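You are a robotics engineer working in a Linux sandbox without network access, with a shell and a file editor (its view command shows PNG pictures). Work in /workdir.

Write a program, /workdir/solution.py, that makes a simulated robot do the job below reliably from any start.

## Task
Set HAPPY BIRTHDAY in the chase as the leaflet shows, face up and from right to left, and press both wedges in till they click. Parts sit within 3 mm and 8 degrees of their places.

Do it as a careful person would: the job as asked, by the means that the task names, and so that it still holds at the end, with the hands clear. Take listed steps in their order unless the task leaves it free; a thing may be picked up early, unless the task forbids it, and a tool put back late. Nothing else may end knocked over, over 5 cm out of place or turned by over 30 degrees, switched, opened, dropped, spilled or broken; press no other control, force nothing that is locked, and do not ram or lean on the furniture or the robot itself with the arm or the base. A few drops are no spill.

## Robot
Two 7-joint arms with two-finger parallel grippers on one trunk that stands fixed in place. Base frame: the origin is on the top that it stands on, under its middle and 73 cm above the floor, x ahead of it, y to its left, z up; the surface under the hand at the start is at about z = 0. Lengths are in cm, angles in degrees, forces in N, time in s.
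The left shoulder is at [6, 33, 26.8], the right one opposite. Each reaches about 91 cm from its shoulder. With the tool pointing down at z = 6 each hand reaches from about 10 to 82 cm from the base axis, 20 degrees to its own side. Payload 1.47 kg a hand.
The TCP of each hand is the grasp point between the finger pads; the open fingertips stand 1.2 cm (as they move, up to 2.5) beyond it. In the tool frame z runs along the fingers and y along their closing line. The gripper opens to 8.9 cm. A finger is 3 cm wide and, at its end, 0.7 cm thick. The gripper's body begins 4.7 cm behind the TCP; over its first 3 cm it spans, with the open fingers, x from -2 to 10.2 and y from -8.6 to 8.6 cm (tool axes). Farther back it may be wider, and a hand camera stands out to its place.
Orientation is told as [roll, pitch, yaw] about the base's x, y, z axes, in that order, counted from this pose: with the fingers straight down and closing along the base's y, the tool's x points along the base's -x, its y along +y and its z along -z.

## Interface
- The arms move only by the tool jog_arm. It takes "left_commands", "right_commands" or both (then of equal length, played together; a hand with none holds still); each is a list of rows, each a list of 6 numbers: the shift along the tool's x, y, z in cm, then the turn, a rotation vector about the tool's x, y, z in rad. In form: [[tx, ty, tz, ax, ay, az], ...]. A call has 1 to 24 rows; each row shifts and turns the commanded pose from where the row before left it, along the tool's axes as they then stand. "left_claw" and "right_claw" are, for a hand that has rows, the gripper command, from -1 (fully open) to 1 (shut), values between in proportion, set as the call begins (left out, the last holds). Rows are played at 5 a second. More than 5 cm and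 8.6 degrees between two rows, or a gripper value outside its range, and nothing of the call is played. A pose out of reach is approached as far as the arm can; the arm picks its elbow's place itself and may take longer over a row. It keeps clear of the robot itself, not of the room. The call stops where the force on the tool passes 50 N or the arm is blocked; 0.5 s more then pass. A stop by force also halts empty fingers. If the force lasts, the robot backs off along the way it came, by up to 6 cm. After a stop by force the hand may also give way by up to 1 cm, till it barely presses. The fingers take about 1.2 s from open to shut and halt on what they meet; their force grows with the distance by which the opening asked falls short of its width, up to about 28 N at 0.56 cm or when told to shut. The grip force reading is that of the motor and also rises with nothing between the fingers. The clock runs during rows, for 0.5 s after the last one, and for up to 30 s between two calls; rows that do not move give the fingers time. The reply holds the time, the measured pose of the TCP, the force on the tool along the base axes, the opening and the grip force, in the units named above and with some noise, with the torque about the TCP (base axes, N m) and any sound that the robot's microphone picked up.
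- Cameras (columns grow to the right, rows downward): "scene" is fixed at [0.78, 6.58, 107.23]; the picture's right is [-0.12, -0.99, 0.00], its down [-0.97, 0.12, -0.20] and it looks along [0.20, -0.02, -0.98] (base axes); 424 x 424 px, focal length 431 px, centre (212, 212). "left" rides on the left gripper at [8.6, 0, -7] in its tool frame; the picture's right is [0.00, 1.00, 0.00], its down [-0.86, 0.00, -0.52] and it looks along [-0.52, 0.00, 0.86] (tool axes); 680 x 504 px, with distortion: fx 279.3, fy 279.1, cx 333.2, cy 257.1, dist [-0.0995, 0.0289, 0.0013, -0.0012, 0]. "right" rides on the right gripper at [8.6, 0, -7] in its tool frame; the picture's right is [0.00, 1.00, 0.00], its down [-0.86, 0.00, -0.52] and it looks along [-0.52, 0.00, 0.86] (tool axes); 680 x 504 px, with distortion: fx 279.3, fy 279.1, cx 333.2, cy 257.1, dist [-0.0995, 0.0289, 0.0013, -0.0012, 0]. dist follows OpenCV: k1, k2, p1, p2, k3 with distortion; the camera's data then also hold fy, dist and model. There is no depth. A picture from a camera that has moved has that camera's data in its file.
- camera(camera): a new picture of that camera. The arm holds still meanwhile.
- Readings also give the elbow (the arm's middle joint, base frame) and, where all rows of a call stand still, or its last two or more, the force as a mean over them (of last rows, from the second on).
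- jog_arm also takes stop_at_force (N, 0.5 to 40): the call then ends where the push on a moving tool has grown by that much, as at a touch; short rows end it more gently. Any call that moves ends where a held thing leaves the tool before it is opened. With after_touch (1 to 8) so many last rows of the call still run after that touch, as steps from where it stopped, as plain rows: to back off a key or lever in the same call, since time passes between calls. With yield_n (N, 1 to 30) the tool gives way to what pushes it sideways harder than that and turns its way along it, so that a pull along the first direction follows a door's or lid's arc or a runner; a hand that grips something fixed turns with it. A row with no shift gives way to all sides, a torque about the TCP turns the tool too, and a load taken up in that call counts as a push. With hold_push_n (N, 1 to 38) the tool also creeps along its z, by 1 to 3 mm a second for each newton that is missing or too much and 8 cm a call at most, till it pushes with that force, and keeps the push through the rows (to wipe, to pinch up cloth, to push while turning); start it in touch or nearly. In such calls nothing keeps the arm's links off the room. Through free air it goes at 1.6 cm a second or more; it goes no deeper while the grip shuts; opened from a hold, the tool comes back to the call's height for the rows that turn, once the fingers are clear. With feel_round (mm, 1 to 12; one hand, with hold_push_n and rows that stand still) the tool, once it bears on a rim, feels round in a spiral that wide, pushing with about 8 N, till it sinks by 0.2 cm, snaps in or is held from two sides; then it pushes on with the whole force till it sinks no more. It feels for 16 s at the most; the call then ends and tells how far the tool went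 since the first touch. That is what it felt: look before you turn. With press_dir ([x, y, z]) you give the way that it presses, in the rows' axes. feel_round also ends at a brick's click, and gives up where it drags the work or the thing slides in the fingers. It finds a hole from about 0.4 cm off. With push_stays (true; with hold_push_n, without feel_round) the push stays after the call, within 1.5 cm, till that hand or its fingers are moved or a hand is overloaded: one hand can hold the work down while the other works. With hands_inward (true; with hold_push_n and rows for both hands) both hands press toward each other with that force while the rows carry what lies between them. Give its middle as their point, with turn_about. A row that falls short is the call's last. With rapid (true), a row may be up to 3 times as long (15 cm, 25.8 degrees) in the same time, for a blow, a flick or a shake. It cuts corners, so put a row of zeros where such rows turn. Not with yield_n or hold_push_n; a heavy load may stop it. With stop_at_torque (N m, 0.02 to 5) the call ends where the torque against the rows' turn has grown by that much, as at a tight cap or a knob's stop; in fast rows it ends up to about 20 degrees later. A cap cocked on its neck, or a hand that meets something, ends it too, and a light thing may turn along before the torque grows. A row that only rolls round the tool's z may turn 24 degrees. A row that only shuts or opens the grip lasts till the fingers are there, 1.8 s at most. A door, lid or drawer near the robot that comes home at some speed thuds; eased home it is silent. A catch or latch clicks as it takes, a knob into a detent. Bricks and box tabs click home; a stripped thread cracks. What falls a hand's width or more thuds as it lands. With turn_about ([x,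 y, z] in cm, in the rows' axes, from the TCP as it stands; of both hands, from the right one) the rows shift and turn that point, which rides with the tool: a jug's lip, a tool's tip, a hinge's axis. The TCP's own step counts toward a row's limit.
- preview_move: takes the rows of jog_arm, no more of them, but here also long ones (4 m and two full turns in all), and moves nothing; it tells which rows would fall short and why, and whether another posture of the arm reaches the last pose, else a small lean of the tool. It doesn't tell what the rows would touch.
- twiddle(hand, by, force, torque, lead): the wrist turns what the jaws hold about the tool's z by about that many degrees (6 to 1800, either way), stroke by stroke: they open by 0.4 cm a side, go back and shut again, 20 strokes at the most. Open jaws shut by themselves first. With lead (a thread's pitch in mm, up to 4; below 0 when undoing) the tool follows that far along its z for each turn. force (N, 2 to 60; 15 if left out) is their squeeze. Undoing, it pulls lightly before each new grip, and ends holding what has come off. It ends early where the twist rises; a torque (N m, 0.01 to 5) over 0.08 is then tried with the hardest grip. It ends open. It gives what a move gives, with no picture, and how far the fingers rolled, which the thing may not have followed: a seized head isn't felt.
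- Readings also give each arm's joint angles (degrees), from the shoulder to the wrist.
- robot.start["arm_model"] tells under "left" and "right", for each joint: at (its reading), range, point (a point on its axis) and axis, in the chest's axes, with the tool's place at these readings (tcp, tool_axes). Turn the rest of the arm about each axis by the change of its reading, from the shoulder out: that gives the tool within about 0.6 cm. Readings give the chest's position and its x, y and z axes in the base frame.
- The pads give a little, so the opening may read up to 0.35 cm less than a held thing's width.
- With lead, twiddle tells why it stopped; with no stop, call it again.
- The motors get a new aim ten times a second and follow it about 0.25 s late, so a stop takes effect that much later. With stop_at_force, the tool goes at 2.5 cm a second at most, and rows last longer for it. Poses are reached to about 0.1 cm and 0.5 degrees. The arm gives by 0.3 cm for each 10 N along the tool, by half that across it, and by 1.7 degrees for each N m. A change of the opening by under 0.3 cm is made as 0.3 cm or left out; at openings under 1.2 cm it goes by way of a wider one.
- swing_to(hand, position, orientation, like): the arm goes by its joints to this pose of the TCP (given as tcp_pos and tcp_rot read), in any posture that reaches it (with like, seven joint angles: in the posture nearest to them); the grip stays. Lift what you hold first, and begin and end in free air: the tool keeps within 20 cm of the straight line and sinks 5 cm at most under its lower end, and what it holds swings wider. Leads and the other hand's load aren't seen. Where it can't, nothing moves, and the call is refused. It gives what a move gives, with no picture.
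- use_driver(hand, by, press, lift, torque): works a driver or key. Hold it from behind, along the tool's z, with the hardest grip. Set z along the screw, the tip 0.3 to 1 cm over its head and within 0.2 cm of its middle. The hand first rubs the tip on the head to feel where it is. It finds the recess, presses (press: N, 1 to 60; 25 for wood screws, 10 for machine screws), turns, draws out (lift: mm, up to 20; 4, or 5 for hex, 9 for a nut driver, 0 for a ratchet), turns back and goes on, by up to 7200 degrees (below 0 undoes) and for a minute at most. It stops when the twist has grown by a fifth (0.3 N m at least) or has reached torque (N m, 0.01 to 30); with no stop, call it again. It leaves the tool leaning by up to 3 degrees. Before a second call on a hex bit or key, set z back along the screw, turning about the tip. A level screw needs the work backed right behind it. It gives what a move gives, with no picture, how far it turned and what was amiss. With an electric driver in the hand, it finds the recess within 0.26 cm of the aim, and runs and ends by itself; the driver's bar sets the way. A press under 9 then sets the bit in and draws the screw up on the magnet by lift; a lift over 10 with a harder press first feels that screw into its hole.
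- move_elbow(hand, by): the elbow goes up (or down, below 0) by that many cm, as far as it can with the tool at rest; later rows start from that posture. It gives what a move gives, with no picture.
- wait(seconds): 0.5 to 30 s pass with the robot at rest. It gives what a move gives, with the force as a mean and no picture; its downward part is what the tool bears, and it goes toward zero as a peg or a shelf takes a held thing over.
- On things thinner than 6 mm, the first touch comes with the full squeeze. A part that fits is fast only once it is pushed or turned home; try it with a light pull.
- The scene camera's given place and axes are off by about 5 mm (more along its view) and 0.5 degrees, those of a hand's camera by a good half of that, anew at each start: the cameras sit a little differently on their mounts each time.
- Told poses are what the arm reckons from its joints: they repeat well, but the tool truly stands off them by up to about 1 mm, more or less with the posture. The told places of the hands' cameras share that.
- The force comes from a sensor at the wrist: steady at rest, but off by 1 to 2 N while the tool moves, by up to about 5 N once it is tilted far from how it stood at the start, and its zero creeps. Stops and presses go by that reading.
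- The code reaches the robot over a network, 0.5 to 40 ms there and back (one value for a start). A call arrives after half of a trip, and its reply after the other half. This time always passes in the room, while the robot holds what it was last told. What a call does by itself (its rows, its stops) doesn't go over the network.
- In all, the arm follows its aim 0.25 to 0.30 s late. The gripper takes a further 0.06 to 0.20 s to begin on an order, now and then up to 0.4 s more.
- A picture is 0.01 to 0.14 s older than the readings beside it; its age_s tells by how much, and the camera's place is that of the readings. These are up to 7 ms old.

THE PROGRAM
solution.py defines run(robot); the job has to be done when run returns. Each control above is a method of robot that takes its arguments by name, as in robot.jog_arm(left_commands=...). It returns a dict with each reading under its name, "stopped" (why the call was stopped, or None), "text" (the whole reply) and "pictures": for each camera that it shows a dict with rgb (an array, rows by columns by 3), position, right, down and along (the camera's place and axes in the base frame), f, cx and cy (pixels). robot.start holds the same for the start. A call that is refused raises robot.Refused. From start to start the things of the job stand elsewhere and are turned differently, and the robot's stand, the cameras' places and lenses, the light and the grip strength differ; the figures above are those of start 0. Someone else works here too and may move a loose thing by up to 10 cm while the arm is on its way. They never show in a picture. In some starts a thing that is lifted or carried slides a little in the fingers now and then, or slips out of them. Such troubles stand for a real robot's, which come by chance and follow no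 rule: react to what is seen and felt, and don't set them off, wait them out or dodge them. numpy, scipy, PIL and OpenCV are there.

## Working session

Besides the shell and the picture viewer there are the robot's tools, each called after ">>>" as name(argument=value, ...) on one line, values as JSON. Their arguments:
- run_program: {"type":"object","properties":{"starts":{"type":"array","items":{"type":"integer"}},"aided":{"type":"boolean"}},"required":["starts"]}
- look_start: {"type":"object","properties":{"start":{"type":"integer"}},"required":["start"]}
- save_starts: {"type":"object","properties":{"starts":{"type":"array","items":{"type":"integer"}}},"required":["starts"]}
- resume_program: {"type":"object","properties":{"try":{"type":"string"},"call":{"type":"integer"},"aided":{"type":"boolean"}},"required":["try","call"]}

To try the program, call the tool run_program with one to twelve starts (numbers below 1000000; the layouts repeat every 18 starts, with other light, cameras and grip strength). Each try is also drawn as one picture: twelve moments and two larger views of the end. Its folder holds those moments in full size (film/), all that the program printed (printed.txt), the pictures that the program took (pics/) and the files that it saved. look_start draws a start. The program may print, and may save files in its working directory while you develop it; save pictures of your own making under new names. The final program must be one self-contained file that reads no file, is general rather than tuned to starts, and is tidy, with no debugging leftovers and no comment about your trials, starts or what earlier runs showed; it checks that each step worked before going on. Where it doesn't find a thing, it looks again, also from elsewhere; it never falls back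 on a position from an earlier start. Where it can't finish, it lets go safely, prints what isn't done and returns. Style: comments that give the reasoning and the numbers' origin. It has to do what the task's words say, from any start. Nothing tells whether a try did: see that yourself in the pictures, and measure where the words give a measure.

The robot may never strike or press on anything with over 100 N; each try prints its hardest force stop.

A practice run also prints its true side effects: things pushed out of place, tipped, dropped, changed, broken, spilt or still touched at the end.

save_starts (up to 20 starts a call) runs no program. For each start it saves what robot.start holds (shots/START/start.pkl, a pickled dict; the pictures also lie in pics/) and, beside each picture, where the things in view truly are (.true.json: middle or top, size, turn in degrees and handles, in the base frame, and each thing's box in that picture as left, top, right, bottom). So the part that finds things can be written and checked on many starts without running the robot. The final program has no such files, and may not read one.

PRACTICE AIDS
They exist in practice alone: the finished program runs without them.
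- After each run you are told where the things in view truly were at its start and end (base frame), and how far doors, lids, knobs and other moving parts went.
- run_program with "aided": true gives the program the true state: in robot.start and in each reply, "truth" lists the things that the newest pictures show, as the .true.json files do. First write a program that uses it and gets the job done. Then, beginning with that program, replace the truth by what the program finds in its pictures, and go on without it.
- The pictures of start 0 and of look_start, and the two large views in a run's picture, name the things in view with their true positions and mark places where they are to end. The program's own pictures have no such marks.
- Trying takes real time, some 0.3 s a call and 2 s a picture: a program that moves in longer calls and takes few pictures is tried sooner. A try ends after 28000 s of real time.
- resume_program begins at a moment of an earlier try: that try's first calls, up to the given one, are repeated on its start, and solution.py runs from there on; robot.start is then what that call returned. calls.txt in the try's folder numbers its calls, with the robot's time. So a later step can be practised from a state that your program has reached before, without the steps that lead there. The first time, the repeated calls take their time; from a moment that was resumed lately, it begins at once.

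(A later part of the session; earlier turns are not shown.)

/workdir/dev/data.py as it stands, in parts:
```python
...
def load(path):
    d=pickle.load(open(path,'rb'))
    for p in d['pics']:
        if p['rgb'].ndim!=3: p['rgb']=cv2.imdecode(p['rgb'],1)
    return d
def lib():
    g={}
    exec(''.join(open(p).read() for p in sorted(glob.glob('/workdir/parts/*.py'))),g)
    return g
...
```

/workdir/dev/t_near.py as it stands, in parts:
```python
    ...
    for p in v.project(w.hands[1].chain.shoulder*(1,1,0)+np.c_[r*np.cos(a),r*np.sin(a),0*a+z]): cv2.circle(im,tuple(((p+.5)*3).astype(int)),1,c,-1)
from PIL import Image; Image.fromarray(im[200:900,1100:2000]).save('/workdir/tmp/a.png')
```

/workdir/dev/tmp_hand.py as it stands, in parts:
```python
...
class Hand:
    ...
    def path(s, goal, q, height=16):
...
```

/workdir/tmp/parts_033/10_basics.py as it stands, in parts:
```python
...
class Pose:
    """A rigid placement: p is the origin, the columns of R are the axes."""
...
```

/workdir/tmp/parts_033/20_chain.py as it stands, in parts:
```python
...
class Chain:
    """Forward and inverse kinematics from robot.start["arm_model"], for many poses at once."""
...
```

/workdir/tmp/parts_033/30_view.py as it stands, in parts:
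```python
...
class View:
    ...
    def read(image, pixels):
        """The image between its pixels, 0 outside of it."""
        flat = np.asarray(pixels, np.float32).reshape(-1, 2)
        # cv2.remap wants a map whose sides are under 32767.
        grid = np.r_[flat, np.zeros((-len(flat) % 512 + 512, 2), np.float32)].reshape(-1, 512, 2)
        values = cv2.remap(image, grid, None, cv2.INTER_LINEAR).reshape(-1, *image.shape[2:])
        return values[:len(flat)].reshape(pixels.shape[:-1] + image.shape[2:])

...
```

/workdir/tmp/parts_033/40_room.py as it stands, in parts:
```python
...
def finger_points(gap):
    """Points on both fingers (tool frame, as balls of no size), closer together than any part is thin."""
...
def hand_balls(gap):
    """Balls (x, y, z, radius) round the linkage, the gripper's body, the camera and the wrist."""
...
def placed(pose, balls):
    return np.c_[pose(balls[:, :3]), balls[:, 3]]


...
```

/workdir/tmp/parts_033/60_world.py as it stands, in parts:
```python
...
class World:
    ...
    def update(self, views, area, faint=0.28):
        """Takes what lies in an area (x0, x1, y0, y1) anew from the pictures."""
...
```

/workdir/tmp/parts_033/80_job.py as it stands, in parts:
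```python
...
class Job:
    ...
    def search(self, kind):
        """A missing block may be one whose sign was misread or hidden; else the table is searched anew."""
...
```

```bash
cd /workdir; cat dev/data.py | head -30; cat > dev/t_probe.py <<'E'
import pickle, numpy as np, sys
sys.path.insert(0,'dev')
from data import lib
L=lib(); globals().update(L if isinstance(L,dict) else vars(L))
d=pickle.load(open('runs/034_start5/probe.pkl','rb'))
st=pickle.load(open('shots/5/start.pkl','rb'))
chest=Pose(st["chest position"], np.array(st["chest axes"]).T)
ch={n:Chain(st['arm_model'][n],chest) for n in('left','right')}
print({n:c.shoulder for n,c in ch.items()})
for hand,base in (('left','right'),('right','right'),('right','left')):
    xs=[x for x in d if x['hand']==hand and x['base']==base]
    bad=[x for x in xs if 'would meet' in x['text']]
    ok=[x for x in xs if 'every row' in x['text']]
    print(hand,base,len(xs),len(bad),len(ok))
    for lo in np.arange(-2.5,6,1):
        print('  rest',lo,sum(lo<=x['rest']<lo+1 for x in bad),sum(lo<=x['rest']<lo+1 for x in ok))
    for x in sorted(bad,key=lambda x:-x['rest'])[:14]:
        sh=ch[base].shoulder
        print('   ',round(x['rest'],1),np.round(x['p']-sh*(1,1,0),1),'r',round(x['r'],1),'lean',round(x['lean']),'flip',x['flip'],np.round(x['q']),x['text'][40:130])
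E
python3 dev/t_probe.py
```

```text
import pickle, glob, numpy as np, cv2
def load(path):
    d=pickle.load(open(path,'rb'))
    for p in d['pics']:
        if p['rgb'].ndim!=3: p['rgb']=cv2.imdecode(p['rgb'],1)
    return d
def lib():
    g={}
    exec(''.join(open(p).read() for p in sorted(glob.glob('/workdir/parts/*.py'))),g)
    return g
def views(f,g):
    d=load(f); c=pickle.load(open('/workdir/tmp/cal.pkl','rb'))[f]
    V=[g['View'](p,p['gap'],c['mounts'][p['hand']]) for p in d['pics']]
    for v,p in zip(V,d['pics']): v.tag=p['tag']; v.truth=p['truth']; v.hand=p['hand']
    mat=g['Pose'](*c['mat'])
    for h in ('left','right'):
        v=[v for v in V if v.hand==h and v.tag=='over'][0]
        rgb,seen=v.sample(mat(g['plane_grid'](np.arange(-14,15),np.arange(-35,36),.9))); k=np.exp(np.median(g['greenness'](rgb[seen]))-.15)
        for v in V:
            if v.hand==h: v.rgb[...,0]*=k
    return V,g['Pose'](*c['mat']),g['Pose'](*c['chase'])
FILES=sorted(glob.glob('runs/00[89]*/pics.pkl'))
class Lazy:
    def __init__(s,n,f): s.n=n; s.f=f
    def __len__(s): return s.n
    def __getitem__(s,i):
        if isinstance(i,slice): return [s.f(k) for k in range(*i.indices(s.n))]
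        if i>=s.n: raise IndexError
        return s.f(i)
def runviews(f,g):
{'left': array([ 5.9868, 33.0124, 26.79  ]), 'right': array([  6.0132, -32.9876,  26.79  ])}
left right 330 35 183
  rest -2.5 23 38
  rest -1.5 8 49
  rest -0.5 3 28
  rest 0.5 1 25
  rest 1.5 0 23
  rest 2.5 0 10
  rest 3.5 0 10
  rest 4.5 0 0
  rest 5.5 0 0
    0.7 [10.9  1.4  7.3] r 9.3 lean 47 flip 0 [  67.   47.    0.   83.   55.   62. -120.] : the arm would meet the robot's body; short by 0.7 cm and 0.0 degrees; no clear posture r
    0.1 [9.4 5.1 7. ] r 8.9 lean 57 flip 0 [  70.   33.    0.  112.   96.   44. -137.] : the arm would meet the robot's body; short by 0.9 cm and 0.0 degrees; no clear posture r
    -0.1 [11.4 -1.1  7.6] r 10.5 lean 36 flip 0 [  73.   43.    0.   87.   49.   45. -100.] : the arm would meet the robot's body; short by 1.1 cm and 0.0 degrees; no clear posture r
    -0.4 [12.2  5.1  2.9] r 12.3 lean 23 flip 0 [ 75.  38.   0. 102.  38.  32. -87.] : the arm would meet the robot's body; short by 0.4 cm and 0.0 degrees; no clear posture r
    -0.5 [6.8 7.6 7.3] r 9.1 lean 48 flip 0 [  68.   49.    0.   79.   44.   80. -132.] : the arm would meet the robot's body; short by 1.6 cm and 0.0 degrees; no clear posture r
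    -1.1 [10.9 -0.7  7.7] r 9.7 lean 33 flip 0 [  72.   48.    0.   77.   39.   57. -105.] : the arm would meet the other arm; short by 1.2 cm and 0.0 degrees; no clear posture reac
    -1.1 [ 1.2 11.3  2.6] r 11.2 lean 36 flip 1 [  77.   37.    0.  104.   45.   55. -131.] : the arm would meet the robot's body; short by 2.6 cm and 0.0 degrees; no clear posture r
    -1.2 [9.7 9.3 8. ] r 12.8 lean 17 flip 0 [  75.   29.    0.  104.   23.   48. -100.] : the arm would meet the other arm; short by 0.5 cm and 0.0 degrees; no clear posture reac
    -1.2 [6.2 7.3 2.3] r 8.3 lean 48 flip 0 [  68.   52.    0.   83.   48.   72. -134.] : the arm would meet the robot's body; short by 1.8 cm and 0.0 degrees; no clear posture r
    -1.3 [7.6 6.9 2.8] r 9.9 lean 30 flip 0 [  74.   57.    0.   65.   22.   81. -141.] : the arm would meet the robot's body; short by 2.9 cm and 0.0 degrees; no clear posture r
    -1.3 [8.3 4.  2.8] r 8.4 lean 29 flip 1 [74. 58.  0. 63. 24. 77. 48.] : the arm would meet the robot's body; short by 2.4 cm and 0.0 degrees; no clear posture r
    -1.5 [8.6 2.1 7.8] r 7.9 lean 28 flip 1 [74. 59.  0. 52. 23. 85. 52.] : the arm would meet the robot's body; short by 3.2 cm and 0.0 degrees; no clear posture r
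    -1.6 [9.7 7.  3. ] r 11.6 lean 20 flip 0 [  75.   49.    0.   78.   16.   68. -139.] : the arm would meet the robot's body; short by 1.0 cm and 0.0 degrees; no clear posture r
    -1.6 [10.3  6.1  8. ] r 11.4 lean 17 flip 0 [  75.   40.    0.   85.   18.   62. -118.] : the arm would meet the other arm; short by 0.7 cm and 0.0 degrees; no clear posture reac
right right 330 43 233
  rest -2.5 14 12
  rest -1.5 9 9
  rest -0.5 15 23
  rest 0.5 5 40
  rest 1.5 0 54
  rest 2.5 0 50
  rest 3.5 0 28
  rest 4.5 0 14
  rest 5.5 0 3
    1.1 [11.4 -1.5  7.9] r 10.7 lean 22 flip 1 [ 47. -62. -50. 176. -43.  86.  14.] 2: the arm would meet the robot's body; short by 0.3 cm and 0.0 degrees; no clear posture 
    0.7 [11.4 -0.2  7.6] r 10.4 lean 39 flip 0 [ 26. -24.   0. 170. -15.  71. 167.] 2: the arm would meet the robot's body; short by 1.0 cm and 0.0 degrees; no clear posture 
    0.7 [11.   2.9  6.9] r 10.5 lean 57 flip 1 [ 54.  -0.   0. 160. -19.  76.  -8.] 2: the arm would meet the robot's body; short by 0.7 cm and 0.0 degrees; no clear posture 
    0.6 [11.2  4.8  2.1] r 11.9 lean 52 flip 0 [ -73.    6.   50.  166.   23.   59. -170.] 2: the arm would meet the robot's body; short by 0.8 cm and 0.0 degrees; no clear posture 
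    0.6 [11.2 -1.   7.1] r 10.4 lean 54 flip 0 [ -20.   -6.  -25.  163.   17.   74. -169.] 2: the arm would meet the robot's body; short by 1.2 cm and 0.0 degrees; no clear posture 
    0.4 [10.  -4.6  7.4] r 10.3 lean 45 flip 0 [ -61.  -18.    0.  169.   18.   72. -168.] 2: the arm would meet the robot's body; short by 2.4 cm and 0.0 degrees; no clear posture 
    0.3 [ 4.5 11.3  7.4] r 11.8 lean 43 flip 1 [111. -24.   0. 173. -23.  71. 163.] ow 1: the arm would meet the robot's body; short by 0.0 cm and 29.0 degrees; another postu
    0.2 [8.8 4.4 7.7] r 8.4 lean 33 flip 1 [ 24. -30.   0. 172.   1.  71.   1.] 2: the arm would meet the robot's body; short by 1.1 cm and 0.0 degrees; no clear posture 
    0.2 [9.1 6.  7.2] r 9.3 lean 51 flip 1 [ 53.  -5.   0. 160. -10.  75.  -5.] 2: the arm would meet the robot's body; short by 0.8 cm and 0.0 degrees; no clear posture 
    0.1 [12.1  4.2  2.5] r 12.7 lean 40 flip 0 [ 59. -12.   0. 175. -32.  54. 166.] 2: the arm would meet the robot's body; short by 0.7 cm and 0.0 degrees; no clear posture 
    -0.0 [9.1 5.3 7.5] r 9.1 lean 41 flip 0 [  37.  -20.  -25.  167.    1.   72. -167.] 2: the arm would meet the robot's body; short by 1.2 cm and 0.0 degrees; no clear posture 
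    -0.0 [11.1 -1.7  7.6] r 9.9 lean 37 flip 0 [  -4.  -26.  -25.  169.   -0.   70. -163.] 2: the arm would meet the robot's body; short by 1.4 cm and 0.0 degrees; no clear posture 
    -0.1 [11.   5.7  2.6] r 12.2 lean 38 flip 0 [ 87. -17. -25. 176. -38.  57. 170.] 2: the arm would meet the robot's body; short by 0.7 cm and 0.0 degrees; no clear posture 
    -0.2 [10.  -2.7  2.5] r 9.7 lean 41 flip 0 [ -26.  -11.  -25.  173.   15.   55. -167.] 2: the arm would meet the robot's body; short by 6.3 cm and 0.0 degrees; no clear posture 
right left 330 36 210
  rest -2.5 19 54
  rest -1.5 13 55
  rest -0.5 4 31
  rest 0.5 0 26
  rest 1.5 0 19
  rest 2.5 0 19
  rest 3.5 0 4
  rest 4.5 0 1
  rest 5.5 0 1
    -0.0 [  3.1 -11.6   2.5] r 11.7 lean 40 flip 0 [73. 41.  0. 98. 43. 64. 44.] 2: the arm would meet the robot's body; short by 1.2 cm and 0.0 degrees; no clear posture 
    -0.4 [ 8.4 -5.8  2.6] r 9.4 lean 36 flip 0 [  71.   60.    0.   60.   28.   83. -136.] 2: the arm would meet the robot's body; short by 1.2 cm and 0.0 degrees; no clear posture 
    -0.5 [ 9.2 -4.3  7.1] r 8.5 lean 54 flip 0 [  65.   64.    0.   54.   46.   93. -129.] 2: the arm would meet the robot's body; short by 1.8 cm and 0.0 degrees; no clear posture 
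    -0.5 [10.2 -0.6  6.9] r 8.4 lean 59 flip 0 [  66.   48.    0.   87.   72.   62. -128.] 2: the arm would meet the robot's body; short by 2.1 cm and 0.0 degrees; no clear posture 
    -0.5 [10.8 -0.9  7.9] r 9.9 lean 24 flip 1 [73. 63.  0. 46. 21. 85. 54.] 2: the arm would meet the robot's body; short by 0.7 cm and 0.0 degrees; no clear posture 
    -0.8 [ 9.9 -0.8  2.1] r 8.8 lean 52 flip 0 [  73.   44.    0.   99.   91.   39. -131.] 2: the arm would meet the robot's body; short by 2.6 cm and 0.0 degrees; no clear posture 
    -0.8 [10.6  1.6  7.7] r 9.6 lean 34 flip 0 [  72.   49.    0.   75.   41.   58. -104.] 2: the arm would meet the robot's body; short by 1.9 cm and 0.0 degrees; no clear posture 
    -0.8 [12.8 -3.4  3.1] r 13.2 lean -1 flip 1 [  60.   48.   25.   84.  -24.   52. -161.] 2: the arm would meet the robot's body; short by 2.4 cm and 0.0 degrees; no clear posture 
    -1.0 [15.6 -3.6  3.1] r 15.7 lean 7 flip 0 [  74.   49.    0.   78.    8.   56. -113.] 2: the arm would meet the robot's body; short by 0.7 cm and 0.0 degrees; no clear posture 
    -1.1 [12.   3.2  8.1] r 12.6 lean -9 flip 0 [  64.   51.   25.   72.  -25.   53. -166.] 2: the arm would meet the robot's body; short by 3.8 cm and 0.0 degrees; no clear posture 
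    -1.2 [11.1 -5.   7.9] r 12.0 lean 20 flip 1 [  56.   32.   25.  110.  -34.   24. -151.] 2: the arm would meet the robot's body; short by 0.7 cm and 0.0 degrees; no clear posture 
    -1.3 [ 6.4 -8.5  2.9] r 10.2 lean 23 flip 1 [76. 41.  0. 92. 26. 58. 54.] 2: the arm would meet the robot's body; short by 1.4 cm and 0.0 degrees; no clear posture 
    -1.3 [13.7 -5.   3.1] r 14.6 lean -10 flip 1 [ 78.  38.   0. 100.  -4.  32.  16.] 2: the arm would meet the robot's body; short by 0.7 cm and 0.0 degrees; no clear posture 
    -1.4 [17.5 -1.   8.1] r 17.6 lean 0 flip 0 [  75.   50.    0.   68.    0.   63. -108.] 2: the arm would meet the robot's body; short by 0.6 cm and 0.0 degrees; no clear posture 
```

```bash
cd /workdir; cat > dev/t_probe2.py <<'E'
import pickle, numpy as np, sys, re, itertools
sys.path.insert(0,'dev')
from data import lib
L=lib(); globals().update(L)
d=pickle.load(open('runs/034_start5/probe.pkl','rb'))
st=pickle.load(open('shots/5/start.pkl','rb'))
chest=Pose(st["chest position"], np.array(st["chest axes"]).T)
ch={n:Chain(st['arm_model'][n],chest) for n in('left','right')}
xs=[x for x in d if ("robot's body" in x['text'] and 'row 2:' in x['text'] and 'another' not in x['text']) or 'every row' in x['text']]
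F=finger_points(3.5); H=hand_balls(3.5); print(len(F),len(H))
rows=[]
for x in xs:
    P=Pose(x['p'],x['R']); sh=ch[x['base']].shoulder
    def dist(b):
        b=placed(P,b); off=b[:,:3]-sh; z=b[:,2]; off[:,2]=np.maximum(off[:,2],0)
        return np.linalg.norm(off,axis=1)-b[:,3], z
    f,fz=dist(F); h,hz=dist(H)
    bad="body" in x['text']
    short=float(re.search(r'short by ([\d.]+)',x['text']).group(1)) if bad else 0
    rows.append((bad,short,f.min(),fz[f.argmin()],h.min(),h.argmin(),hz[h.argmin()],x['hand']==x['base'],x['rest']))
r=np.array(rows,float)
import matplotlib; matplotlib.use('Agg'); import matplotlib.pyplot as plt
fig,ax=plt.subplots(1,3,figsize=(18,6))
for k,own in enumerate((1,0)):
    s=r[:,7]==own
    ax[k].scatter(r[s&(r[:,0]==0),2],r[s&(r[:,0]==0),4],c='g',s=10); ax[k].scatter(r[s&(r[:,0]==1),2],r[s&(r[:,0]==1),4],c='r',s=14)
    for a in r[s&(r[:,0]==1)]: ax[k].text(a[2],a[4],f"{int(a[5])}/{a[1]}",fontsize=7)
    ax[k].set_xlabel('finger'); ax[k].set_ylabel('hand'); ax[k].grid()
ax[2].scatter(r[r[:,0]==0,2],r[r[:,0]==0,3],c='g',s=10); ax[2].scatter(r[r[:,0]==1,2],r[r[:,0]==1,3],c='r',s=10)
plt.tight_layout(); plt.savefig('tmp/a.png',dpi=80)
E
python3 dev/t_probe2.py
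```

```text
98 17Traceback (most recent call last):
  File "/workdir/dev/t_probe2.py", line 22, in <module>
    import matplotlib; matplotlib.use('Agg'); import matplotlib.pyplot as plt
    ^^^^^^^^^^^^^^^^^
ModuleNotFoundError: No module named 'matplotlib'
```

```bash
cd /workdir; python3 - <<'E'
s=open('dev/t_probe2.py').read()
s=s[:s.index('import matplotlib')]+'''
for own in (1,0):
    s=r[r[:,7]==own]
    print('own',own)
    print('finger rows x hand cols: bad/ok')
    cols=np.arange(4.5,12,1)
    print('     ',*[f"{c:7.1f}" for c in cols])
    for lo in np.arange(4.5,14,1):
        print(f"{lo:5.1f}",*["%3d/%-3d"%(((s[:,0]==1)&m).sum(),((s[:,0]==0)&m).sum()) for c in cols for m in [(s[:,2]>=lo)&(s[:,2]<lo+1)&(s[:,4]>=c)&(s[:,4]<c+1)]])
    b=s[s[:,0]==1]
    print(np.round(b[np.argsort(-b[:,8])][:16,1:],1))
'''
open('dev/t_probe2.py','w').write(s)
E
python3 dev/t_probe2.py
```

```text
98 17
own 1
finger rows x hand cols: bad/ok
          4.5     5.5     6.5     7.5     8.5     9.5    10.5    11.5
  4.5   1/0     1/0     3/0     1/0     0/0     0/0     0/0     0/0  
  5.5   3/0     0/0     4/0     2/0     0/0     0/0     0/0     0/0  
  6.5   3/0     1/0     4/0     3/0     0/2     3/3     0/1     0/0  
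  7.5   0/0     0/0     1/1     2/2     2/3     0/0     0/3     0/1  
  8.5   0/0     0/0     2/1     1/3     0/6     0/2     0/5     0/5  
  9.5   1/0     0/0     1/0     0/0     0/8     0/3     0/6     0/5  
 10.5   0/0     0/1     0/1     0/1     0/4     0/3     0/6     0/3  
 11.5   0/0     0/0     0/1     0/0     0/3     0/7     0/5     0/8  
 12.5   0/0     0/0     0/0     0/1     0/1     0/4     0/6     0/7  
 13.5   0/0     0/0     0/0     0/0     0/0     0/2     0/1     0/1  
[[ 0.3  8.1  6.2  9.2 11.  18.5  1.   1.1]
 [ 1.   7.7  6.6  8.  12.  19.7  1.   0.7]
 [ 0.7  7.7  6.9  8.7  6.   8.7  1.   0.7]
 [ 0.8  8.8  1.9  7.6  7.   4.9  1.   0.6]
 [ 1.2  7.6  6.9  8.4  6.   9.   1.   0.6]
 [ 2.4  7.4  6.9  8.1  6.   9.7  1.   0.4]
 [ 1.1  7.2  6.5  9.6 11.  18.   1.   0.2]
 [ 0.8  7.2  6.8  9.9  5.   8.4  1.   0.2]
 [ 0.7  9.6  1.9  7.1  2.   6.   1.   0.1]
 [ 1.2  7.   6.6  7.  12.  19.7  1.  -0. ]
 [ 1.4  7.6  6.6  7.  12.  19.7  1.  -0. ]
 [ 0.7  9.1  1.9  6.9  2.   6.2  1.  -0.1]
 [ 6.3  6.8  1.9  7.3  6.   5.   1.  -0.2]
 [ 1.5  6.7  6.7  7.  12.  19.7  1.  -0.3]
 [ 3.2  6.8  1.9  6.6  7.   4.4  1.  -0.4]
 [10.7  6.5  6.9  8.1  5.   8.1  1.  -0.5]]
own 0
finger rows x hand cols: bad/ok
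          4.5     5.5     6.5     7.5     8.5     9.5    10.5    11.5
  4.5   1/0     2/0     1/0     1/0     0/0     0/0     0/0     0/0  
  5.5   0/0     2/0     3/0     3/0     0/0     0/0     0/0     0/0  
  6.5   3/0     2/1     2/0     0/0     1/1     2/1     0/0     0/0  
  7.5   1/0     4/2     2/2     2/3     2/3     0/3     0/2     0/0  
  8.5   1/0     5/1     3/4     0/6     0/5     0/1     0/2     0/3  
  9.5   0/0     1/3     3/5     0/9     0/2     0/4     0/3     0/2  
 10.5   0/0     0/1     2/5     3/10    0/8     0/6     0/4     0/2  
 11.5   0/0     1/0     0/2     2/8     0/10    0/12    0/6     0/4  
 12.5   1/0     0/0     0/0     0/1     0/14    0/13    0/9     0/10 
 13.5   1/0     1/0     0/0     0/0     0/2     0/14    0/16    0/6  
[[ 0.7  7.7  6.8  8.5 12.  19.6  0.   0.7]
 [ 0.9  7.1  6.9 10.1 12.  19.2  0.   0.1]
 [ 1.2  8.6  1.9  7.   7.   6.   0.  -0. ]
 [ 1.1  7.8  6.5  7.6 12.  19.6  0.  -0.1]
 [ 0.4 10.   1.2  6.6 12.  14.   0.  -0.4]
 [ 1.2  6.6  1.5  6.7 12.  14.6  0.  -0.4]
 [ 1.8  6.5  6.9  9.  12.  19.4  0.  -0.5]
 [ 2.1  6.5  6.9  9.5  5.   7.9  0.  -0.5]
 [ 0.7  7.9  6.3  9.  11.  18.4  0.  -0.5]
 [ 1.6  6.5  6.8  7.9 12.  19.6  0.  -0.5]
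 [ 2.6  6.2  1.8  8.1  5.   3.3  0.  -0.8]
 [ 1.9  7.1  6.5  6.2 12.  19.6  0.  -0.8]
 [ 2.4 10.1  3.8  6.2  2.   7.6  0.  -0.8]
 [ 0.7 13.7  0.8  6.2 12.  12.2  0.  -1. ]
 [ 2.6  8.1  1.9  5.9  7.   6.3  0.  -1.1]
 [ 3.8  9.1  8.6  5.9  2.  12.5  0.  -1.1]]
```

```bash
cd /workdir; cat parts/60_world.py
```

```text
# ---------------------------------------------------------------- what is known of the table

def convincing(thing):
    """Signs that are read rightly score 0.65 to 0.9 and chance fits up to 0.6. The bar scores
    0.6 to 0.85, and what has only its outline to go by 0.4 to 0.7."""
    return thing.score > (0.62 if thing.kind in SIGNS else 0.55 if thing.kind == "bar" else 0.36)


def directions(azimuths, tilts):
    return [turn(EZ, azimuth) @ turn(EY, tilt) @ EZ for azimuth in azimuths for tilt in tilts]


class World:
    def __init__(self, robot):
        self.robot, self.readings = robot, robot.start
        self.hands = [Hand(self, "left"), Hand(self, "right")]
        self.hands[0].other, self.hands[1].other = self.hands[::-1]
        self.mat = self.chase = None
        self.loose = []         # Things that lie about
        self.set = []           # Things in the chase, posed in its frame
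        self.doubts = []        # points where something lies that wasn't made out
        self.cleared = []       # doubts that have been looked into since the last survey
        self.taken = []         # points where something was in the way of putting a part down
        self.barred = []        # (hand, tool pose) that was tried in vain
        self.slack = {}         # how far left of its place each row's last block stands
        self.surveys = 0
        self.zeal = 0           # how often the table has been searched for the present part
        self.clicks = 0         # how many the microphone has picked up

    def chase_boxes(self):
        if self.chase is None:
            return []
        return SHAPES["chase"].boxes(self.chase) + [part.moved(self.chase).box for part in self.set]

    def obstacles(self, but=None):
        loose = [thing.box for thing in self.loose if thing is not but]
        doubts = [Box(Pose(point), (1.4, 1.4, 1.4)) for point in self.doubts]
        return MAST + furniture(self.mat) + self.chase_boxes() + loose + doubts

    def screens(self, but=None):
        """What can hide a loose part from the cameras."""
        return furniture(self.mat)[1:] + MAST + self.chase_boxes() + [t.box for t in self.loose if t is not but]

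    # ---- looking

    def look_at(self, target, ways, distances, hands=None, size=2.5):
        """A picture of the target from one of the directions and distances, the first ones preferred."""
        wishes = [(target + distance * way, i / len(ways) + j / 2)
                  for i, way in enumerate(ways) for j, distance in enumerate(distances)]
        wishes = [wish for wish in wishes
                  if not any(box.hides(target, wish[0]) for box in furniture(self.mat) + MAST)]
        poses, costs = [], []
        for yaw, lean in itertools.product(range(0, 360, 30), (-25, -10, 10, 30, 50)):
            R = tool_axes(yaw, lean)
            for eye, cost in wishes:
                x, y, z = (target - eye) @ R @ CAMERA.R
                # The picture spans 1.2 to each side and 0.9 up; from 0.1 down the fingers are in it.
                if abs(x) + size < 0.9 * z and -0.8 * z < y - size and y + size < 0.2 * z:
                    poses.append(Pose(eye - R @ CAMERA.p, R))
                    costs.append(cost + np.hypot(x, y) / z)
        order = np.argsort(costs)[:240]
        poses, costs, boxes = [poses[i] for i in order], np.array(costs)[order], self.obstacles()
        choices = []
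        for hand in hands or self.hands:
            def judge(some, q):
                room = hand.room_for([poses[i] for i in some], q, [hand.gap] * len(q), boxes)
                # No picture is worth reaching in beside the mast or folding the arm right up.
                easy = (abs(q[:, [0, 4]]).max(1) < 85) & (q[:, 3] < 170) & [poses[i].p[0] > 9 for i in some]
                return np.where(easy & (np.min(room, 0) > 2), 0, np.inf)
            q, cost = hand.postures(poses, (0, 35, -35), judge)
            cost += costs + abs(q - hand.joints).max(1) / 250 + 0.5 * (not hand.other.parked)
            choices += [(cost[i], hand, q[i], poses[i]) for i in np.argsort(cost)[:2] if np.isfinite(cost[i])]
        for _, hand, q, pose in sorted(choices, key=lambda choice: choice[0]):
            try:
                hand.travel(q, pose)
                return hand.look()
            except Trouble as trouble:
                log("no look:", trouble, q)
                continue
        return None

    def overview(self):
        for hand in self.hands:
            hand.park()
        return [hand.look() for hand in self.hands]

    def get_bearings(self):
        """Finds the mat and the chase, calibrates both cameras on the chase, and lists the parts."""
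        views = [View(self.robot.start["pictures"][hand.name], hand.gap, hand.mount) for hand in self.hands]
        anywhere = Pose((35, 0, 0)), 35, range(-30, 31, 2)          # all that the arms can reach
        self.mat = find_mat(views, *anywhere)
        views = self.overview()
        self.mat = find_mat(views, *anywhere)
        for hand, view in zip(self.hands, views):
            rgb, seen = view.sample(self.mat(plane_grid(np.arange(-14, 15), np.arange(-35, 36), MAT_TOP)))
            hand.gain[0] = np.exp(np.median(greenness(rgb[seen])) - MAT_GREEN)
            view.rgb *= hand.gain
        self.seek_chase(views)
        for hand in self.hands:
            hand.grip(0)                                            # shut fingers hide the least
            views += self.calibrate(hand)
        self.mat = find_mat(views, self.mat, 2, np.arange(-2, 2.1, 0.4))
        self.survey(views)

    def seek_chase(self, views):
        pose, score = find_chase(views, self.mat.shifted((MAT_TOP + FLOOR) * EZ), 45, range(0, 360, 5))
        if score < 0.45:
            raise Trouble("the chase is nowhere to be seen")
        self.chase = find_chase(views, pose, 1, np.arange(-4, 4.1))[0]

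    def calibrate(self, hand):
        views = []
        for first in (0, 45):
            for azimuth in range(first, 360, 90):
                ways = directions([azimuth + by for by in (0, 20, -20)], (28, 15))
                views.append(self.look_at(self.chase.p, ways, (21, 26), [hand], size=7))
            views = [view for view in views if view]
            chase = calibrate(views, self.chase, hand.mount)
            if chase:
                self.chase = chase
                return views
            self.seek_chase(self.overview())
        raise Trouble(f"the {hand.name} camera could not be calibrated")

    def survey(self, views):
        """Pictures of the whole mat and of the table between it and the robot, each time from other places."""
        shift = min(self.surveys, 1) * turn(EZ, 150 * self.surveys) @ (7, 0, 0)
        self.surveys += 1
        targets = [self.mat((5, y, 2)) + shift for y in (-27, 27)] + [(14, y, 2) + shift for y in (-42, -17, 17, 42)]
        views = list(views)
        for target in sorted(targets, key=lambda target: target[1]):
            views.append(self.look_at(target, directions((0, 60, -60), (5, 20, 35)), (27, 33), size=8))
        views = [view for view in views if view]
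        x, y = self.mat.p[:2]
        # Things are moved by 10 cm at most, so they stay about that near to the mat. The longer
        # one is searched for, the further back and the fainter the spots that are looked into.
        zeal, self.cleared = min(self.zeal, 2), []
        area = (0, x + MAT_HALF[0] + 3 + 3 * zeal, y - MAT_HALF[1] - 16, y + MAT_HALF[1] + 16)
        self.update(views, area, 0.28 * 0.75 ** zeal)
        self.settle_doubts()

    def views_of(self, views, corners, but=None):
        """Those of the views that show these points freely, the sharpest first."""
        screens, middle = self.screens(but), corners.mean(0)
        views = [view for view in views if view.shows(corners).mean() > 0.7
                 and not any(box.hides(middle, view.camera.p) and box.distance(middle) > 0 for box in screens)]
        return sorted(views, key=lambda view: np.linalg.norm(view.camera.p - middle) ** 2 / view.camera.p[2])

    def update(self, views, area, faint=0.28):
        """Takes what lies in an area (x0, x1, y0, y1) anew from the pictures."""
        def inside(point):
            return area[0] < point[0] < area[1] and area[2] < point[1] < area[3]

        points = []
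        for thing in list(self.loose):
            seeing = self.views_of(views, thing.box.corners(), thing)
            if seeing and inside(thing.centre) and not self.confirm(thing, seeing[:2]):
                self.loose.remove(thing)
                points.append(thing.centre)
        self.doubts = [point for point in self.doubts
                       if not (inside(point) and self.views_of(views, point + box_corners(-np.ones(3), np.ones(3))))]
        if not any(thing.kind == "bar" for thing in self.loose + self.set) and not any(h.held for h in self.hands):
            self.seek_bar(views)
        for point in points:
            self.recognise(views, point)
        known = [box.corners(0.5) for box in furniture(self.mat)[1:] + MAST + self.chase_boxes()]
        known += [thing.box.corners(0.6) for thing in self.loose] + [column(0, 0, 7, 5, 9)]
        known += [column(*hand.chain.shoulder[:2], 7.3, 6, 27) for hand in self.hands]
        for strength, point in find_spots(views, self.mat, area, known):
            point = point + EZ * (ground(self.mat, point) + 1.1 - point[2])
            if strength > 0.7 * faint and all(thing.box.distance(point) > 0.8 for thing in self.loose):
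                # The hand's shadow would raise the same doubt each time it looks from the same place.
                new = all(np.linalg.norm(point - old) > 1.2 for old in self.cleared)
                if not self.recognise(views, point) and strength > faint and new:
                    self.doubts.append(point)

    def seek_bar(self, views):
        bar = find_bar(views, self.mat.shifted(MAT_TOP * EZ), 45, range(0, 180, 4), self.mat, self.screens())
        if convincing(bar):
            self.loose.append(bar)

    def confirm(self, thing, views):
        """Whether a thing is still there and is what it was taken for. Brings its pose up to date."""
        screens = self.screens(thing)
        if thing.kind == "bar" and thing.pose.p[2] > MAT_TOP + 0.2:
            pose, support = fit_bar(thing.pose, views, (0.3, 0.3, 0.05, 0.1, 0.3, 1), screens)
            there = support > 0.45
        elif thing.kind == "bar":
            level = flat_pose(*thing.pose.p, bearing(thing.pose.R[:, 0]))
            again = find_bar(views, level, 1, range(-3, 4), self.mat, screens)
            # Over the bare table it stands out less; the chase's rim, its nearest double, scores under 0.4.
            pose, there = again.pose, again.score > 0.45
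        else:
            pose, support = (fit(thing.shape, thing.pose, views, FREE / 10, screens, reach=2) if self.on_chase(thing)
                             else settled(thing.kind, thing.pose, views, self.mat, screens))
            # Where nothing lies, the mat's lines and the wood's grain bear out 0.2 to 0.38 of the edges.
            there = support > 0.38
        face = thing.pose(thing.shape.corners * (1, 1, 0) + BODY * EZ)
        if (thing.kind in PLAIN or thing.upright) and views[0].shows(face).all() and not self.on_chase(thing):
            read = read_upright(views, thing.centre, self.mat, screens)
            own = judged(thing.kind, thing.pose, views, self.mat, screens).score if thing.upright else 0.7
            if convincing(read) and read.kind == thing.kind and (read.upright or read.score > own):
                pose, there, thing.score = read.pose, True, max(thing.score, read.score)
            elif convincing(read) and read.upright and read.score > own and thing.box.distance(read.centre) < 0:
                there = False
            elif thing.upright and facing(pose, views[0]) > 0.7 and own < 0.55:
                there = False                                   # its sign would show from here
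        if not there or np.linalg.norm(pose.p - thing.pose.p) > 1.2:
            return False
        # A symmetric part keeps the way round that it was first given.
        thing.pose = max((pose @ same for same in Thing(thing.kind, pose).symmetries),
                         key=lambda pose: np.trace(pose.R.T @ thing.pose.R))
        return True

    def recognise(self, views, point):
        """Adds the upright block or the wedge that lies about a point, if there is one."""
        views = self.views_of(views, point + box_corners((-1.5, -1.5, -1), (1.5, 1.5, 1)))[:2]
        if not views:
            return None
        block = read_upright(views, point, self.mat, self.screens())
        if convincing(block) and block.upright:
            return self.add(block)
        wedge = read_wedge(views, point, self.mat, self.screens())
        return self.add(wedge) if convincing(wedge) else None

    def add(self, thing):
        """Two things can't share a place; the better seen one is kept."""
        rivals = [other for other in self.loose if other.box.distance(thing.centre) < 0.4]
        if any(rival.score > thing.score for rival in rivals):
            return None
        self.loose = [other for other in self.loose if other not in rivals] + [thing]
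        self.doubts = [point for point in self.doubts if thing.box.distance(point) > 1.2]
        return thing

    def look_round(self, point, first, tilts, distances, size=2.5):
        views = [self.look_at(point, directions([first + azimuth + by for by in (0, 20, -20)], tilts), distances, size=size)
                 for azimuth in range(0, 360, 90)]
        return [view for view in views if view]

    def look_closely(self, point):
        return self.look_at(point, directions(range(0, 360, 60), (12, 25)), (17, 22))

    def examine(self, point, first=0.0):
        """Looks at a place from all sides, for a part that doesn't lie flat and face up."""
        views = self.look_round(point, first, (55, 42, 28), (17, 22))
        views = [*filter(None, [self.look_closely(point)]), *views]
        former = [thing for thing in self.loose if np.linalg.norm((thing.centre - point)[:2]) < 1.2]
        self.loose = [thing for thing in self.loose if thing not in former]
        self.doubts = [other for other in self.doubts if np.linalg.norm(other - point) > 1.2]
        if not views:
            return
        screens = self.screens()
        wedge = read_wedge(views, point, self.mat, screens)
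        plain = find_outline(views, point, list(PLAIN), self.mat, screens)
        blocks = [read_sides(views, plain.box, self.mat, screens), read_upright(views, point, self.mat, screens)]
        blocks += [judged(thing.kind, thing.pose, views, self.mat, screens) for thing in former if thing.kind in SIGNS]
        block = max(blocks, key=lambda thing: thing.score)
        log("examined", point, len(views), [(t.kind, round(float(t.score), 2)) for t in (*blocks, wedge, plain)])
        # A bare outline is borne out by 0.5 to 0.7 on a block, but by up to 0.47 on a mere clutter
        # of edges. It is taken on less only after a long search.
        likely = (block, wedge, plain) if plain.score > 0.48 or self.zeal > 2 else (block, wedge)
        thing = next(filter(convincing, likely), None)
        if thing:
            thing.examined = True
            self.add(thing)

    def look_about(self, view, point, half=7.0):
        self.update([view], (point[0] - half, point[0] + half, point[1] - half, point[1] + half))

    def settle_doubts(self):
        """A close look from above at each doubtful place, and one from all sides if that won't do."""
        for thing in list(self.loose):
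            # From afar, the side of a block that has fallen over can pass for a faint sign.
            if thing in self.loose and thing.upright and thing.score < 0.7 and (view := self.look_closely(thing.centre)):
                self.look_about(view, thing.centre, 4.0)
        for point in list(self.doubts):
            if any(point is other for other in self.doubts) and (view := self.look_closely(point)):
                self.look_about(view, point, 4.0)
            if all(np.linalg.norm(point - other) > 1.2 for other in self.doubts):
                self.cleared.append(point)
        for point in list(self.doubts):
            if any(point is other for other in self.doubts):
                self.examine(point)
                self.cleared.append(point)

    def on_edge(self, thing):
        """Whether it lies so near the mat's edge that it may lean on it."""
        return -0.4 < (abs(self.mat.local(thing.centre)[:2]) - MAT_HALF).max() < 2.0

    def on_chase(self, thing):
        return Thing("chase", self.chase).box.distance(thing.centre * (1, 1, 0) + 2 * EZ) < 0.3

    def look_down(self, point, size=9.0):
        return self.look_at(point, directions(range(0, 360, 60), (10, 25)), (26, 32), size=size)

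    def look_for_dropped(self, thing):
        """Searches below the place where a part was last held, and the chase if that is near."""
        point, before, self.cleared = thing.centre * (1, 1, 0) + 2 * EZ, len(self.loose), []
        view = self.look_down(point)
        if view:
            self.look_about(view, point, 14)
        if len(self.loose) <= before and Thing("chase", self.chase).box.distance(point) < 12:
            self.search_chase(thing.kind, point)

    def search_chase(self, kind, near):
        """Looks the chase over from all sides for a part that is not in its place."""
        point = self.chase(np.clip(self.chase.local(near), (-7, -2, 2), (7, 2, 2)))
        views = self.look_round(point, bearing(self.chase.R[:, 0]) + 45, (42, 28), (20, 25), 5)
        views += filter(None, [self.look_at(point, directions(range(0, 360, 60), (5, 15)), (20, 25), size=7)])
        self.loose = [thing for thing in self.loose if not self.on_chase(thing)]
        if kind == "bar":
            return self.seek_bar(views)
        if kind in SIGNS:
            kind = min(PLAIN, key=lambda plain: abs(PLAIN[plain] - WIDTH[kind]))
        known = [part.moved(self.chase) for part in self.set] + self.loose
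        thing = find_astray(views, kind, self.chase, self.mat, known)
        log("  astray", thing and (round(thing.score, 2), self.chase.local(thing.centre), rotvec(self.chase.R.T @ thing.pose.R)))
        if thing and convincing(thing):
            self.add(thing)

    def look_again(self, thing):
        if self.on_chase(thing):
            self.search_chase(thing.kind, thing.centre)
        elif thing.kind == "bar":
            self.loose.remove(thing)
            self.seek_bar(self.look_round(thing.centre, 45, (35, 20), (26, 32), 9))
        else:
            self.examine(thing.centre)

    def see_chase(self, view):
        """Brings the chase's pose up to date; tells whether it is about where it was."""
        screens = [part.moved(self.chase).box for part in self.set]
        # The two arms' reckonings differ by up to 0.3 cm, which is more than one fit can bridge.
        starts = [self.chase @ Pose(shift) for shift in plane_grid(*[np.array([-0.3, 0, 0.3])] * 2).reshape(-1, 3)]
        pose, support = max((fit(SHAPES["chase"], start, [view], (0.3, 0.3, 0.02, 0.05, 0.05, 0.5), screens, reach=4)
                             for start in starts), key=lambda one: one[1])
        log("  chase", round(support, 2), self.chase.offset_to(pose))
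        # Where it is, 0.6 to 0.85 of its edges are borne out.
        if support > 0.45:
            self.chase = flat_pose(*pose.p[:2], MAT_TOP + FLOOR, bearing(pose.R[:, 0]))
        return support > 0.45

    def follow_chase(self):
        """Finds the chase anew, for it may have been moved with all that is in it."""
        self.seek_chase(self.overview())
        view = self.look_down(self.chase.p)
        if view:
            self.chase = find_chase([view], self.chase, 1, np.arange(-3, 3.1, 0.5))[0]
        if not (view and self.see_chase(view)):
            raise Trouble("the chase can't be made out")

    def offset_of(self, part, view):
        """How far along its row a set part is seen from its place; None if it doesn't stand there."""
        home = self.chase @ part.pose
        screens = SHAPES["chase"].boxes(self.chase) + [other.moved(self.chase).box for other in self.set if other is not part]
        found = []
        # A part that is let go can spring back along its row, and even take its neighbours along.
        for x in np.arange(0, -3.3, -0.4):
            pose, support = fit(part.shape, home @ Pose((x, 0, 0)), [view], (0.3, 0.1, 0.02, 0.5, 0.5, 2), screens, axes=home.R)
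            off, sign = home.offset_to(pose), likeness(part.kind, pose, [view]) if part.kind in SIGNS else 1.0
            # Parts that stand well have a support of 0.55 and more, and their signs a likeness of 0.75.
            if support > 0.4 and sign > 0.55 and abs(off[1]) < 0.3 and abs(off[5]) < 7:
                found.append((support + sign - 0.1 * abs(off[0]), off[0]))
            if part.kind not in SIGNS and x < -0.5:     # the bar and the wedges have no such room
                break
        log("  sits", part.kind, np.round(max(found, default=0), 2))
        return max(found)[1] if found else None

    def see_set(self, part, view):
        """Whether the part that was just let go stands in its row; a second look is from above."""
        self.set.append(part)
        self.see_chase(view)
        off = self.offset_of(part, view)
        if off is None and (view := self.look_down(self.chase(part.pose.p), 5)):
            off = self.offset_of(part, view)
        if off is None:
            self.set.remove(part)
        elif part.kind in SIGNS:
            self.slack[np.sign(part.pose.p[1])] = min(0.0, off)
        return off is not None
```

```bash
cd /workdir; cat parts/48_astray.py; cat dev/debug.py dev/build.py dev/show.sh; head -5 parts/10_basics.py; ls parts/
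```

```text
# ---------------------------------------------------------------- a part that fell on the chase

def strangeness(view, ground_points, alike, limit):
    """1 where the greenness is under the limit though none of the alike solids accounts for it,
    and -0.5 where it is not, for there the part can't be."""
    warm = np.clip((limit - greenness(view.rgb)) / 0.08, 0, 1)
    unexplained = np.zeros(warm.shape, np.float32)
    view.paint(unexplained, ground_points, 1)
    for corners in alike:
        view.paint(unexplained, corners, 0)
    return (view.open * (warm * unexplained - 0.5 * (1 - warm))).astype(np.float32)


def all_turns():
    """Turns of a box, about 15 degrees apart: its z axis on a spiral over half the sphere."""
    for k, yaw in itertools.product(range(92), range(0, 180, 15)):
        yield turn(EZ, 137.5 * k) @ turn(EY, np.degrees(np.arccos(1 - k / 91))) @ turn(EZ, yaw - 137.5 * k)


def find_astray(views, kind, chase, mat, known):
    """The part that lies in or on the chase beside the known ones, in any pose, or None."""
    frame, shape = Thing("chase", chase), SHAPES[kind]
    around = mat(plane_grid(np.arange(-14.5, 15), np.arange(-36.5, 37), MAT_TOP)).reshape(-1, 3)
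    around = np.r_[around[frame.box.distance(around) < 7], frame.box.corners()]
    marks = [chase(rectangle(-4.2, 4.2, -5, -3.6, RIM)), chase(rectangle(-BED[0], -6.8, -BED[1], BED[1], 0))]
    # Wood stands out against the grey chase and the green mat, and a wedge against wood too.
    limit, kinds = (RED["wedge"], ("wedge", "star", "bar")) if kind == "wedge" else (-0.04, SHAPES)
    alike = marks + [thing.box.corners(0.2) for thing in known if thing.kind in kinds]
    strange = [strangeness(view, around, alike, limit) for view in views]
    solids = frame.shape.boxes(chase) + [thing.box for thing in known]

    def depth(points):
        return -np.min([box.distance(points) for box in solids], 0)

    # The middle of a part shows as strange from all sides that see it.
    middles = chase(np.mgrid[-11.5:11.6:0.3, -6.3:6.4:0.3, 0.6:4.3:0.3].reshape(3, -1).T)
    middles = middles[depth(middles) < -0.55]
    blobs = [cv2.GaussianBlur(image, (0, 0), 8) for image in strange]
    merit = sum(blob[cells(view, middles)] for view, blob in zip(views, blobs))
    log("  astray merit", round(float(merit.max()), 2), chase.local(middles[merit.argmax()]))
    if merit.max() < 0.3:
        return None
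    near = np.linalg.norm(middles - middles[merit.argmax()], axis=1) < 2.5
    middle = middles[near & (merit > 0.85 * merit.max())].mean(0)
    solids = [box for box in solids if box.distance(middle) < 4]

    maps = [edge_maps(view) for view in views]
    for view, edges in zip(views, maps):
        for thing in (frame, *known):           # their edges speak neither for nor against
            points, ways = edge_points(thing.shape, thing.pose, view, solids, 1)
            for way, row, column in zip(ways, *cells(view, points)):
                edges[way, max(0, row - 2):row + 3, max(0, column - 2):column + 3] = TOLL
    shifts = np.mgrid[(slice(-0.9, 1, 0.3),) * 3].reshape(3, -1).T
    centre = (shape.low + shape.high) / 2
    inside = centre + 0.75 * (shape.corners - centre)
    weight = 3 if kind == "wedge" else 1        # its red is a surer guide than the colour of wood
    guesses = []
    for R in all_turns():
        pose = Pose(middle - chase.R @ R @ centre, chase.R @ R)
        points = pose(inside) + shifts[:, None]
        free = depth(points).max(1) < 0.1
        if free.any():
            score = votes(shape, pose, shifts[free], views, maps, solids)
            score += weight * sum(image[cells(view, points[free])].sum(1) for view, image in zip(views, strange))
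            guesses.append((score.max(), pose.shifted(shifts[free][score.argmax()])))
    guesses.sort(key=lambda guess: -guess[0])
    ends = (Pose(), END_FOR_END) if kind == "wedge" else (Pose(),)
    things = [Thing(kind, *fit(shape, pose @ end, views, FREE, solids, reach=4)) for _, pose in guesses[:12] for end in ends]
    return max(things, key=lambda thing: thing.score - depth(thing.pose(shape.points)).max(), default=None)
import pickle, traceback
np.set_printoptions(precision=2, suppress=True, linewidth=200)
_state = dict(world=None, pics=[], calls=0)
def log(*a):
    w = _state['world']
    print('[%d p%d %.0fs]' % (_state['calls'], len(_state['pics']), w.readings['time'] if w else 0), *a, file=_state['log'], flush=True)
_USUAL = {'time', 'stopped', 'text', 'pictures', 'truth', 'chest position', 'chest axes', 'stops so far', 'head pan, tilt'}
class _Robot:
    def __init__(s, r): s.r = r; s.start = r.start; s.Refused = r.Refused
    def __getattr__(s, k):
        f = getattr(s.r, k)
        def g(**kw):
            _state['calls'] += 1
            try: rep = f(**kw)
            except s.Refused as e: log('   ! refused', k, np.round(kw.get('position', 0)), np.round(kw.get('like', 0))); raise
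            if k == 'camera':
                p = dict(rep['pictures'][kw['camera']]); p['rgb'] = cv2.imencode('.png', p['rgb'])[1]
                w = _state['world']; h = [h for h in w.hands if h.name == kw['camera']][0]
                pk = lambda T: (T.p, T.R) if T is not None else None
                p.update(joints=[x.joints for x in w.hands], hand=h.name, gap=h.gap + 0.25*bool(h.held), mount=h.mount.copy(), gain=h.gain.copy(), truth=rep.get('truth'), chase=pk(w.chase), mat=pk(w.mat),
                         held=h.held and (h.held.kind, pk(h.held.pose)), set=[(t.kind, pk(t.pose)) for t in w.set], loose=[(t.kind, pk(t.pose)) for t in w.loose], doubts=list(w.doubts))
                _state['pics'].append(p)
            else:
                new = {x: rep[x] for x in rep if x not in _USUAL and not x.startswith(('left', 'right', 'stopped', 'the '))} if k != 'preview_move' else {}
                if k == 'swing_to' and abs(np.subtract(rep[kw['hand'] + '_joint angles'], kw['like'])).max() > 20: log('   ! other posture', np.round(kw['like']), np.round(rep[kw['hand'] + '_joint angles']))
                if new or (rep.get('stopped') and 'as much as was asked' not in rep['stopped']): log('   !', k, rep.get('stopped'), new)
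            return rep
        return g
_init = World.__init__
def _world_init(self, robot):
    _state['world'] = self; _init(self, robot)
World.__init__ = _world_init
_run = run
def run(robot):
    _state.update(pics=[], calls=0, log=open('log.txt','w'))
    try: _run(_Robot(robot))
    except Exception: log(traceback.format_exc()); print(traceback.format_exc()[-200:])
    log('end')
    pickle.dump(dict(pics=_state['pics']), open('pics.pkl', 'wb'))
import sys,glob
parts=sorted(glob.glob('/workdir/parts/*.py'))
extra=sys.argv[1:]
open('/workdir/solution.py','w').write(''.join(open(p).read() for p in parts)+''.join('\n\n'+open(p).read() for p in extra))
#!/bin/bash
# show.sh RUN [grep pattern]
f=$(ls -d runs/$1*| head -1)/log.txt
sed 's/  */ /g; s/\[ /[/g; s/ \]/]/g; s/0\. /0 /g; s/-0 /0 /g' $f | grep '^\[' | grep -v "None {'head pan[^}]*\]}" | grep -E "${2:-.}" | cut -c1-${3:-170}
import collections
import copy
import dataclasses
import functools
import itertools
10_basics.py
20_chain.py
30_view.py
33_fit.py
35_shapes.py
40_room.py
45_find.py
46_spots.py
47_recognise.py
48_astray.py
50_hand.py
60_world.py
70_plan.py
80_job.py
```

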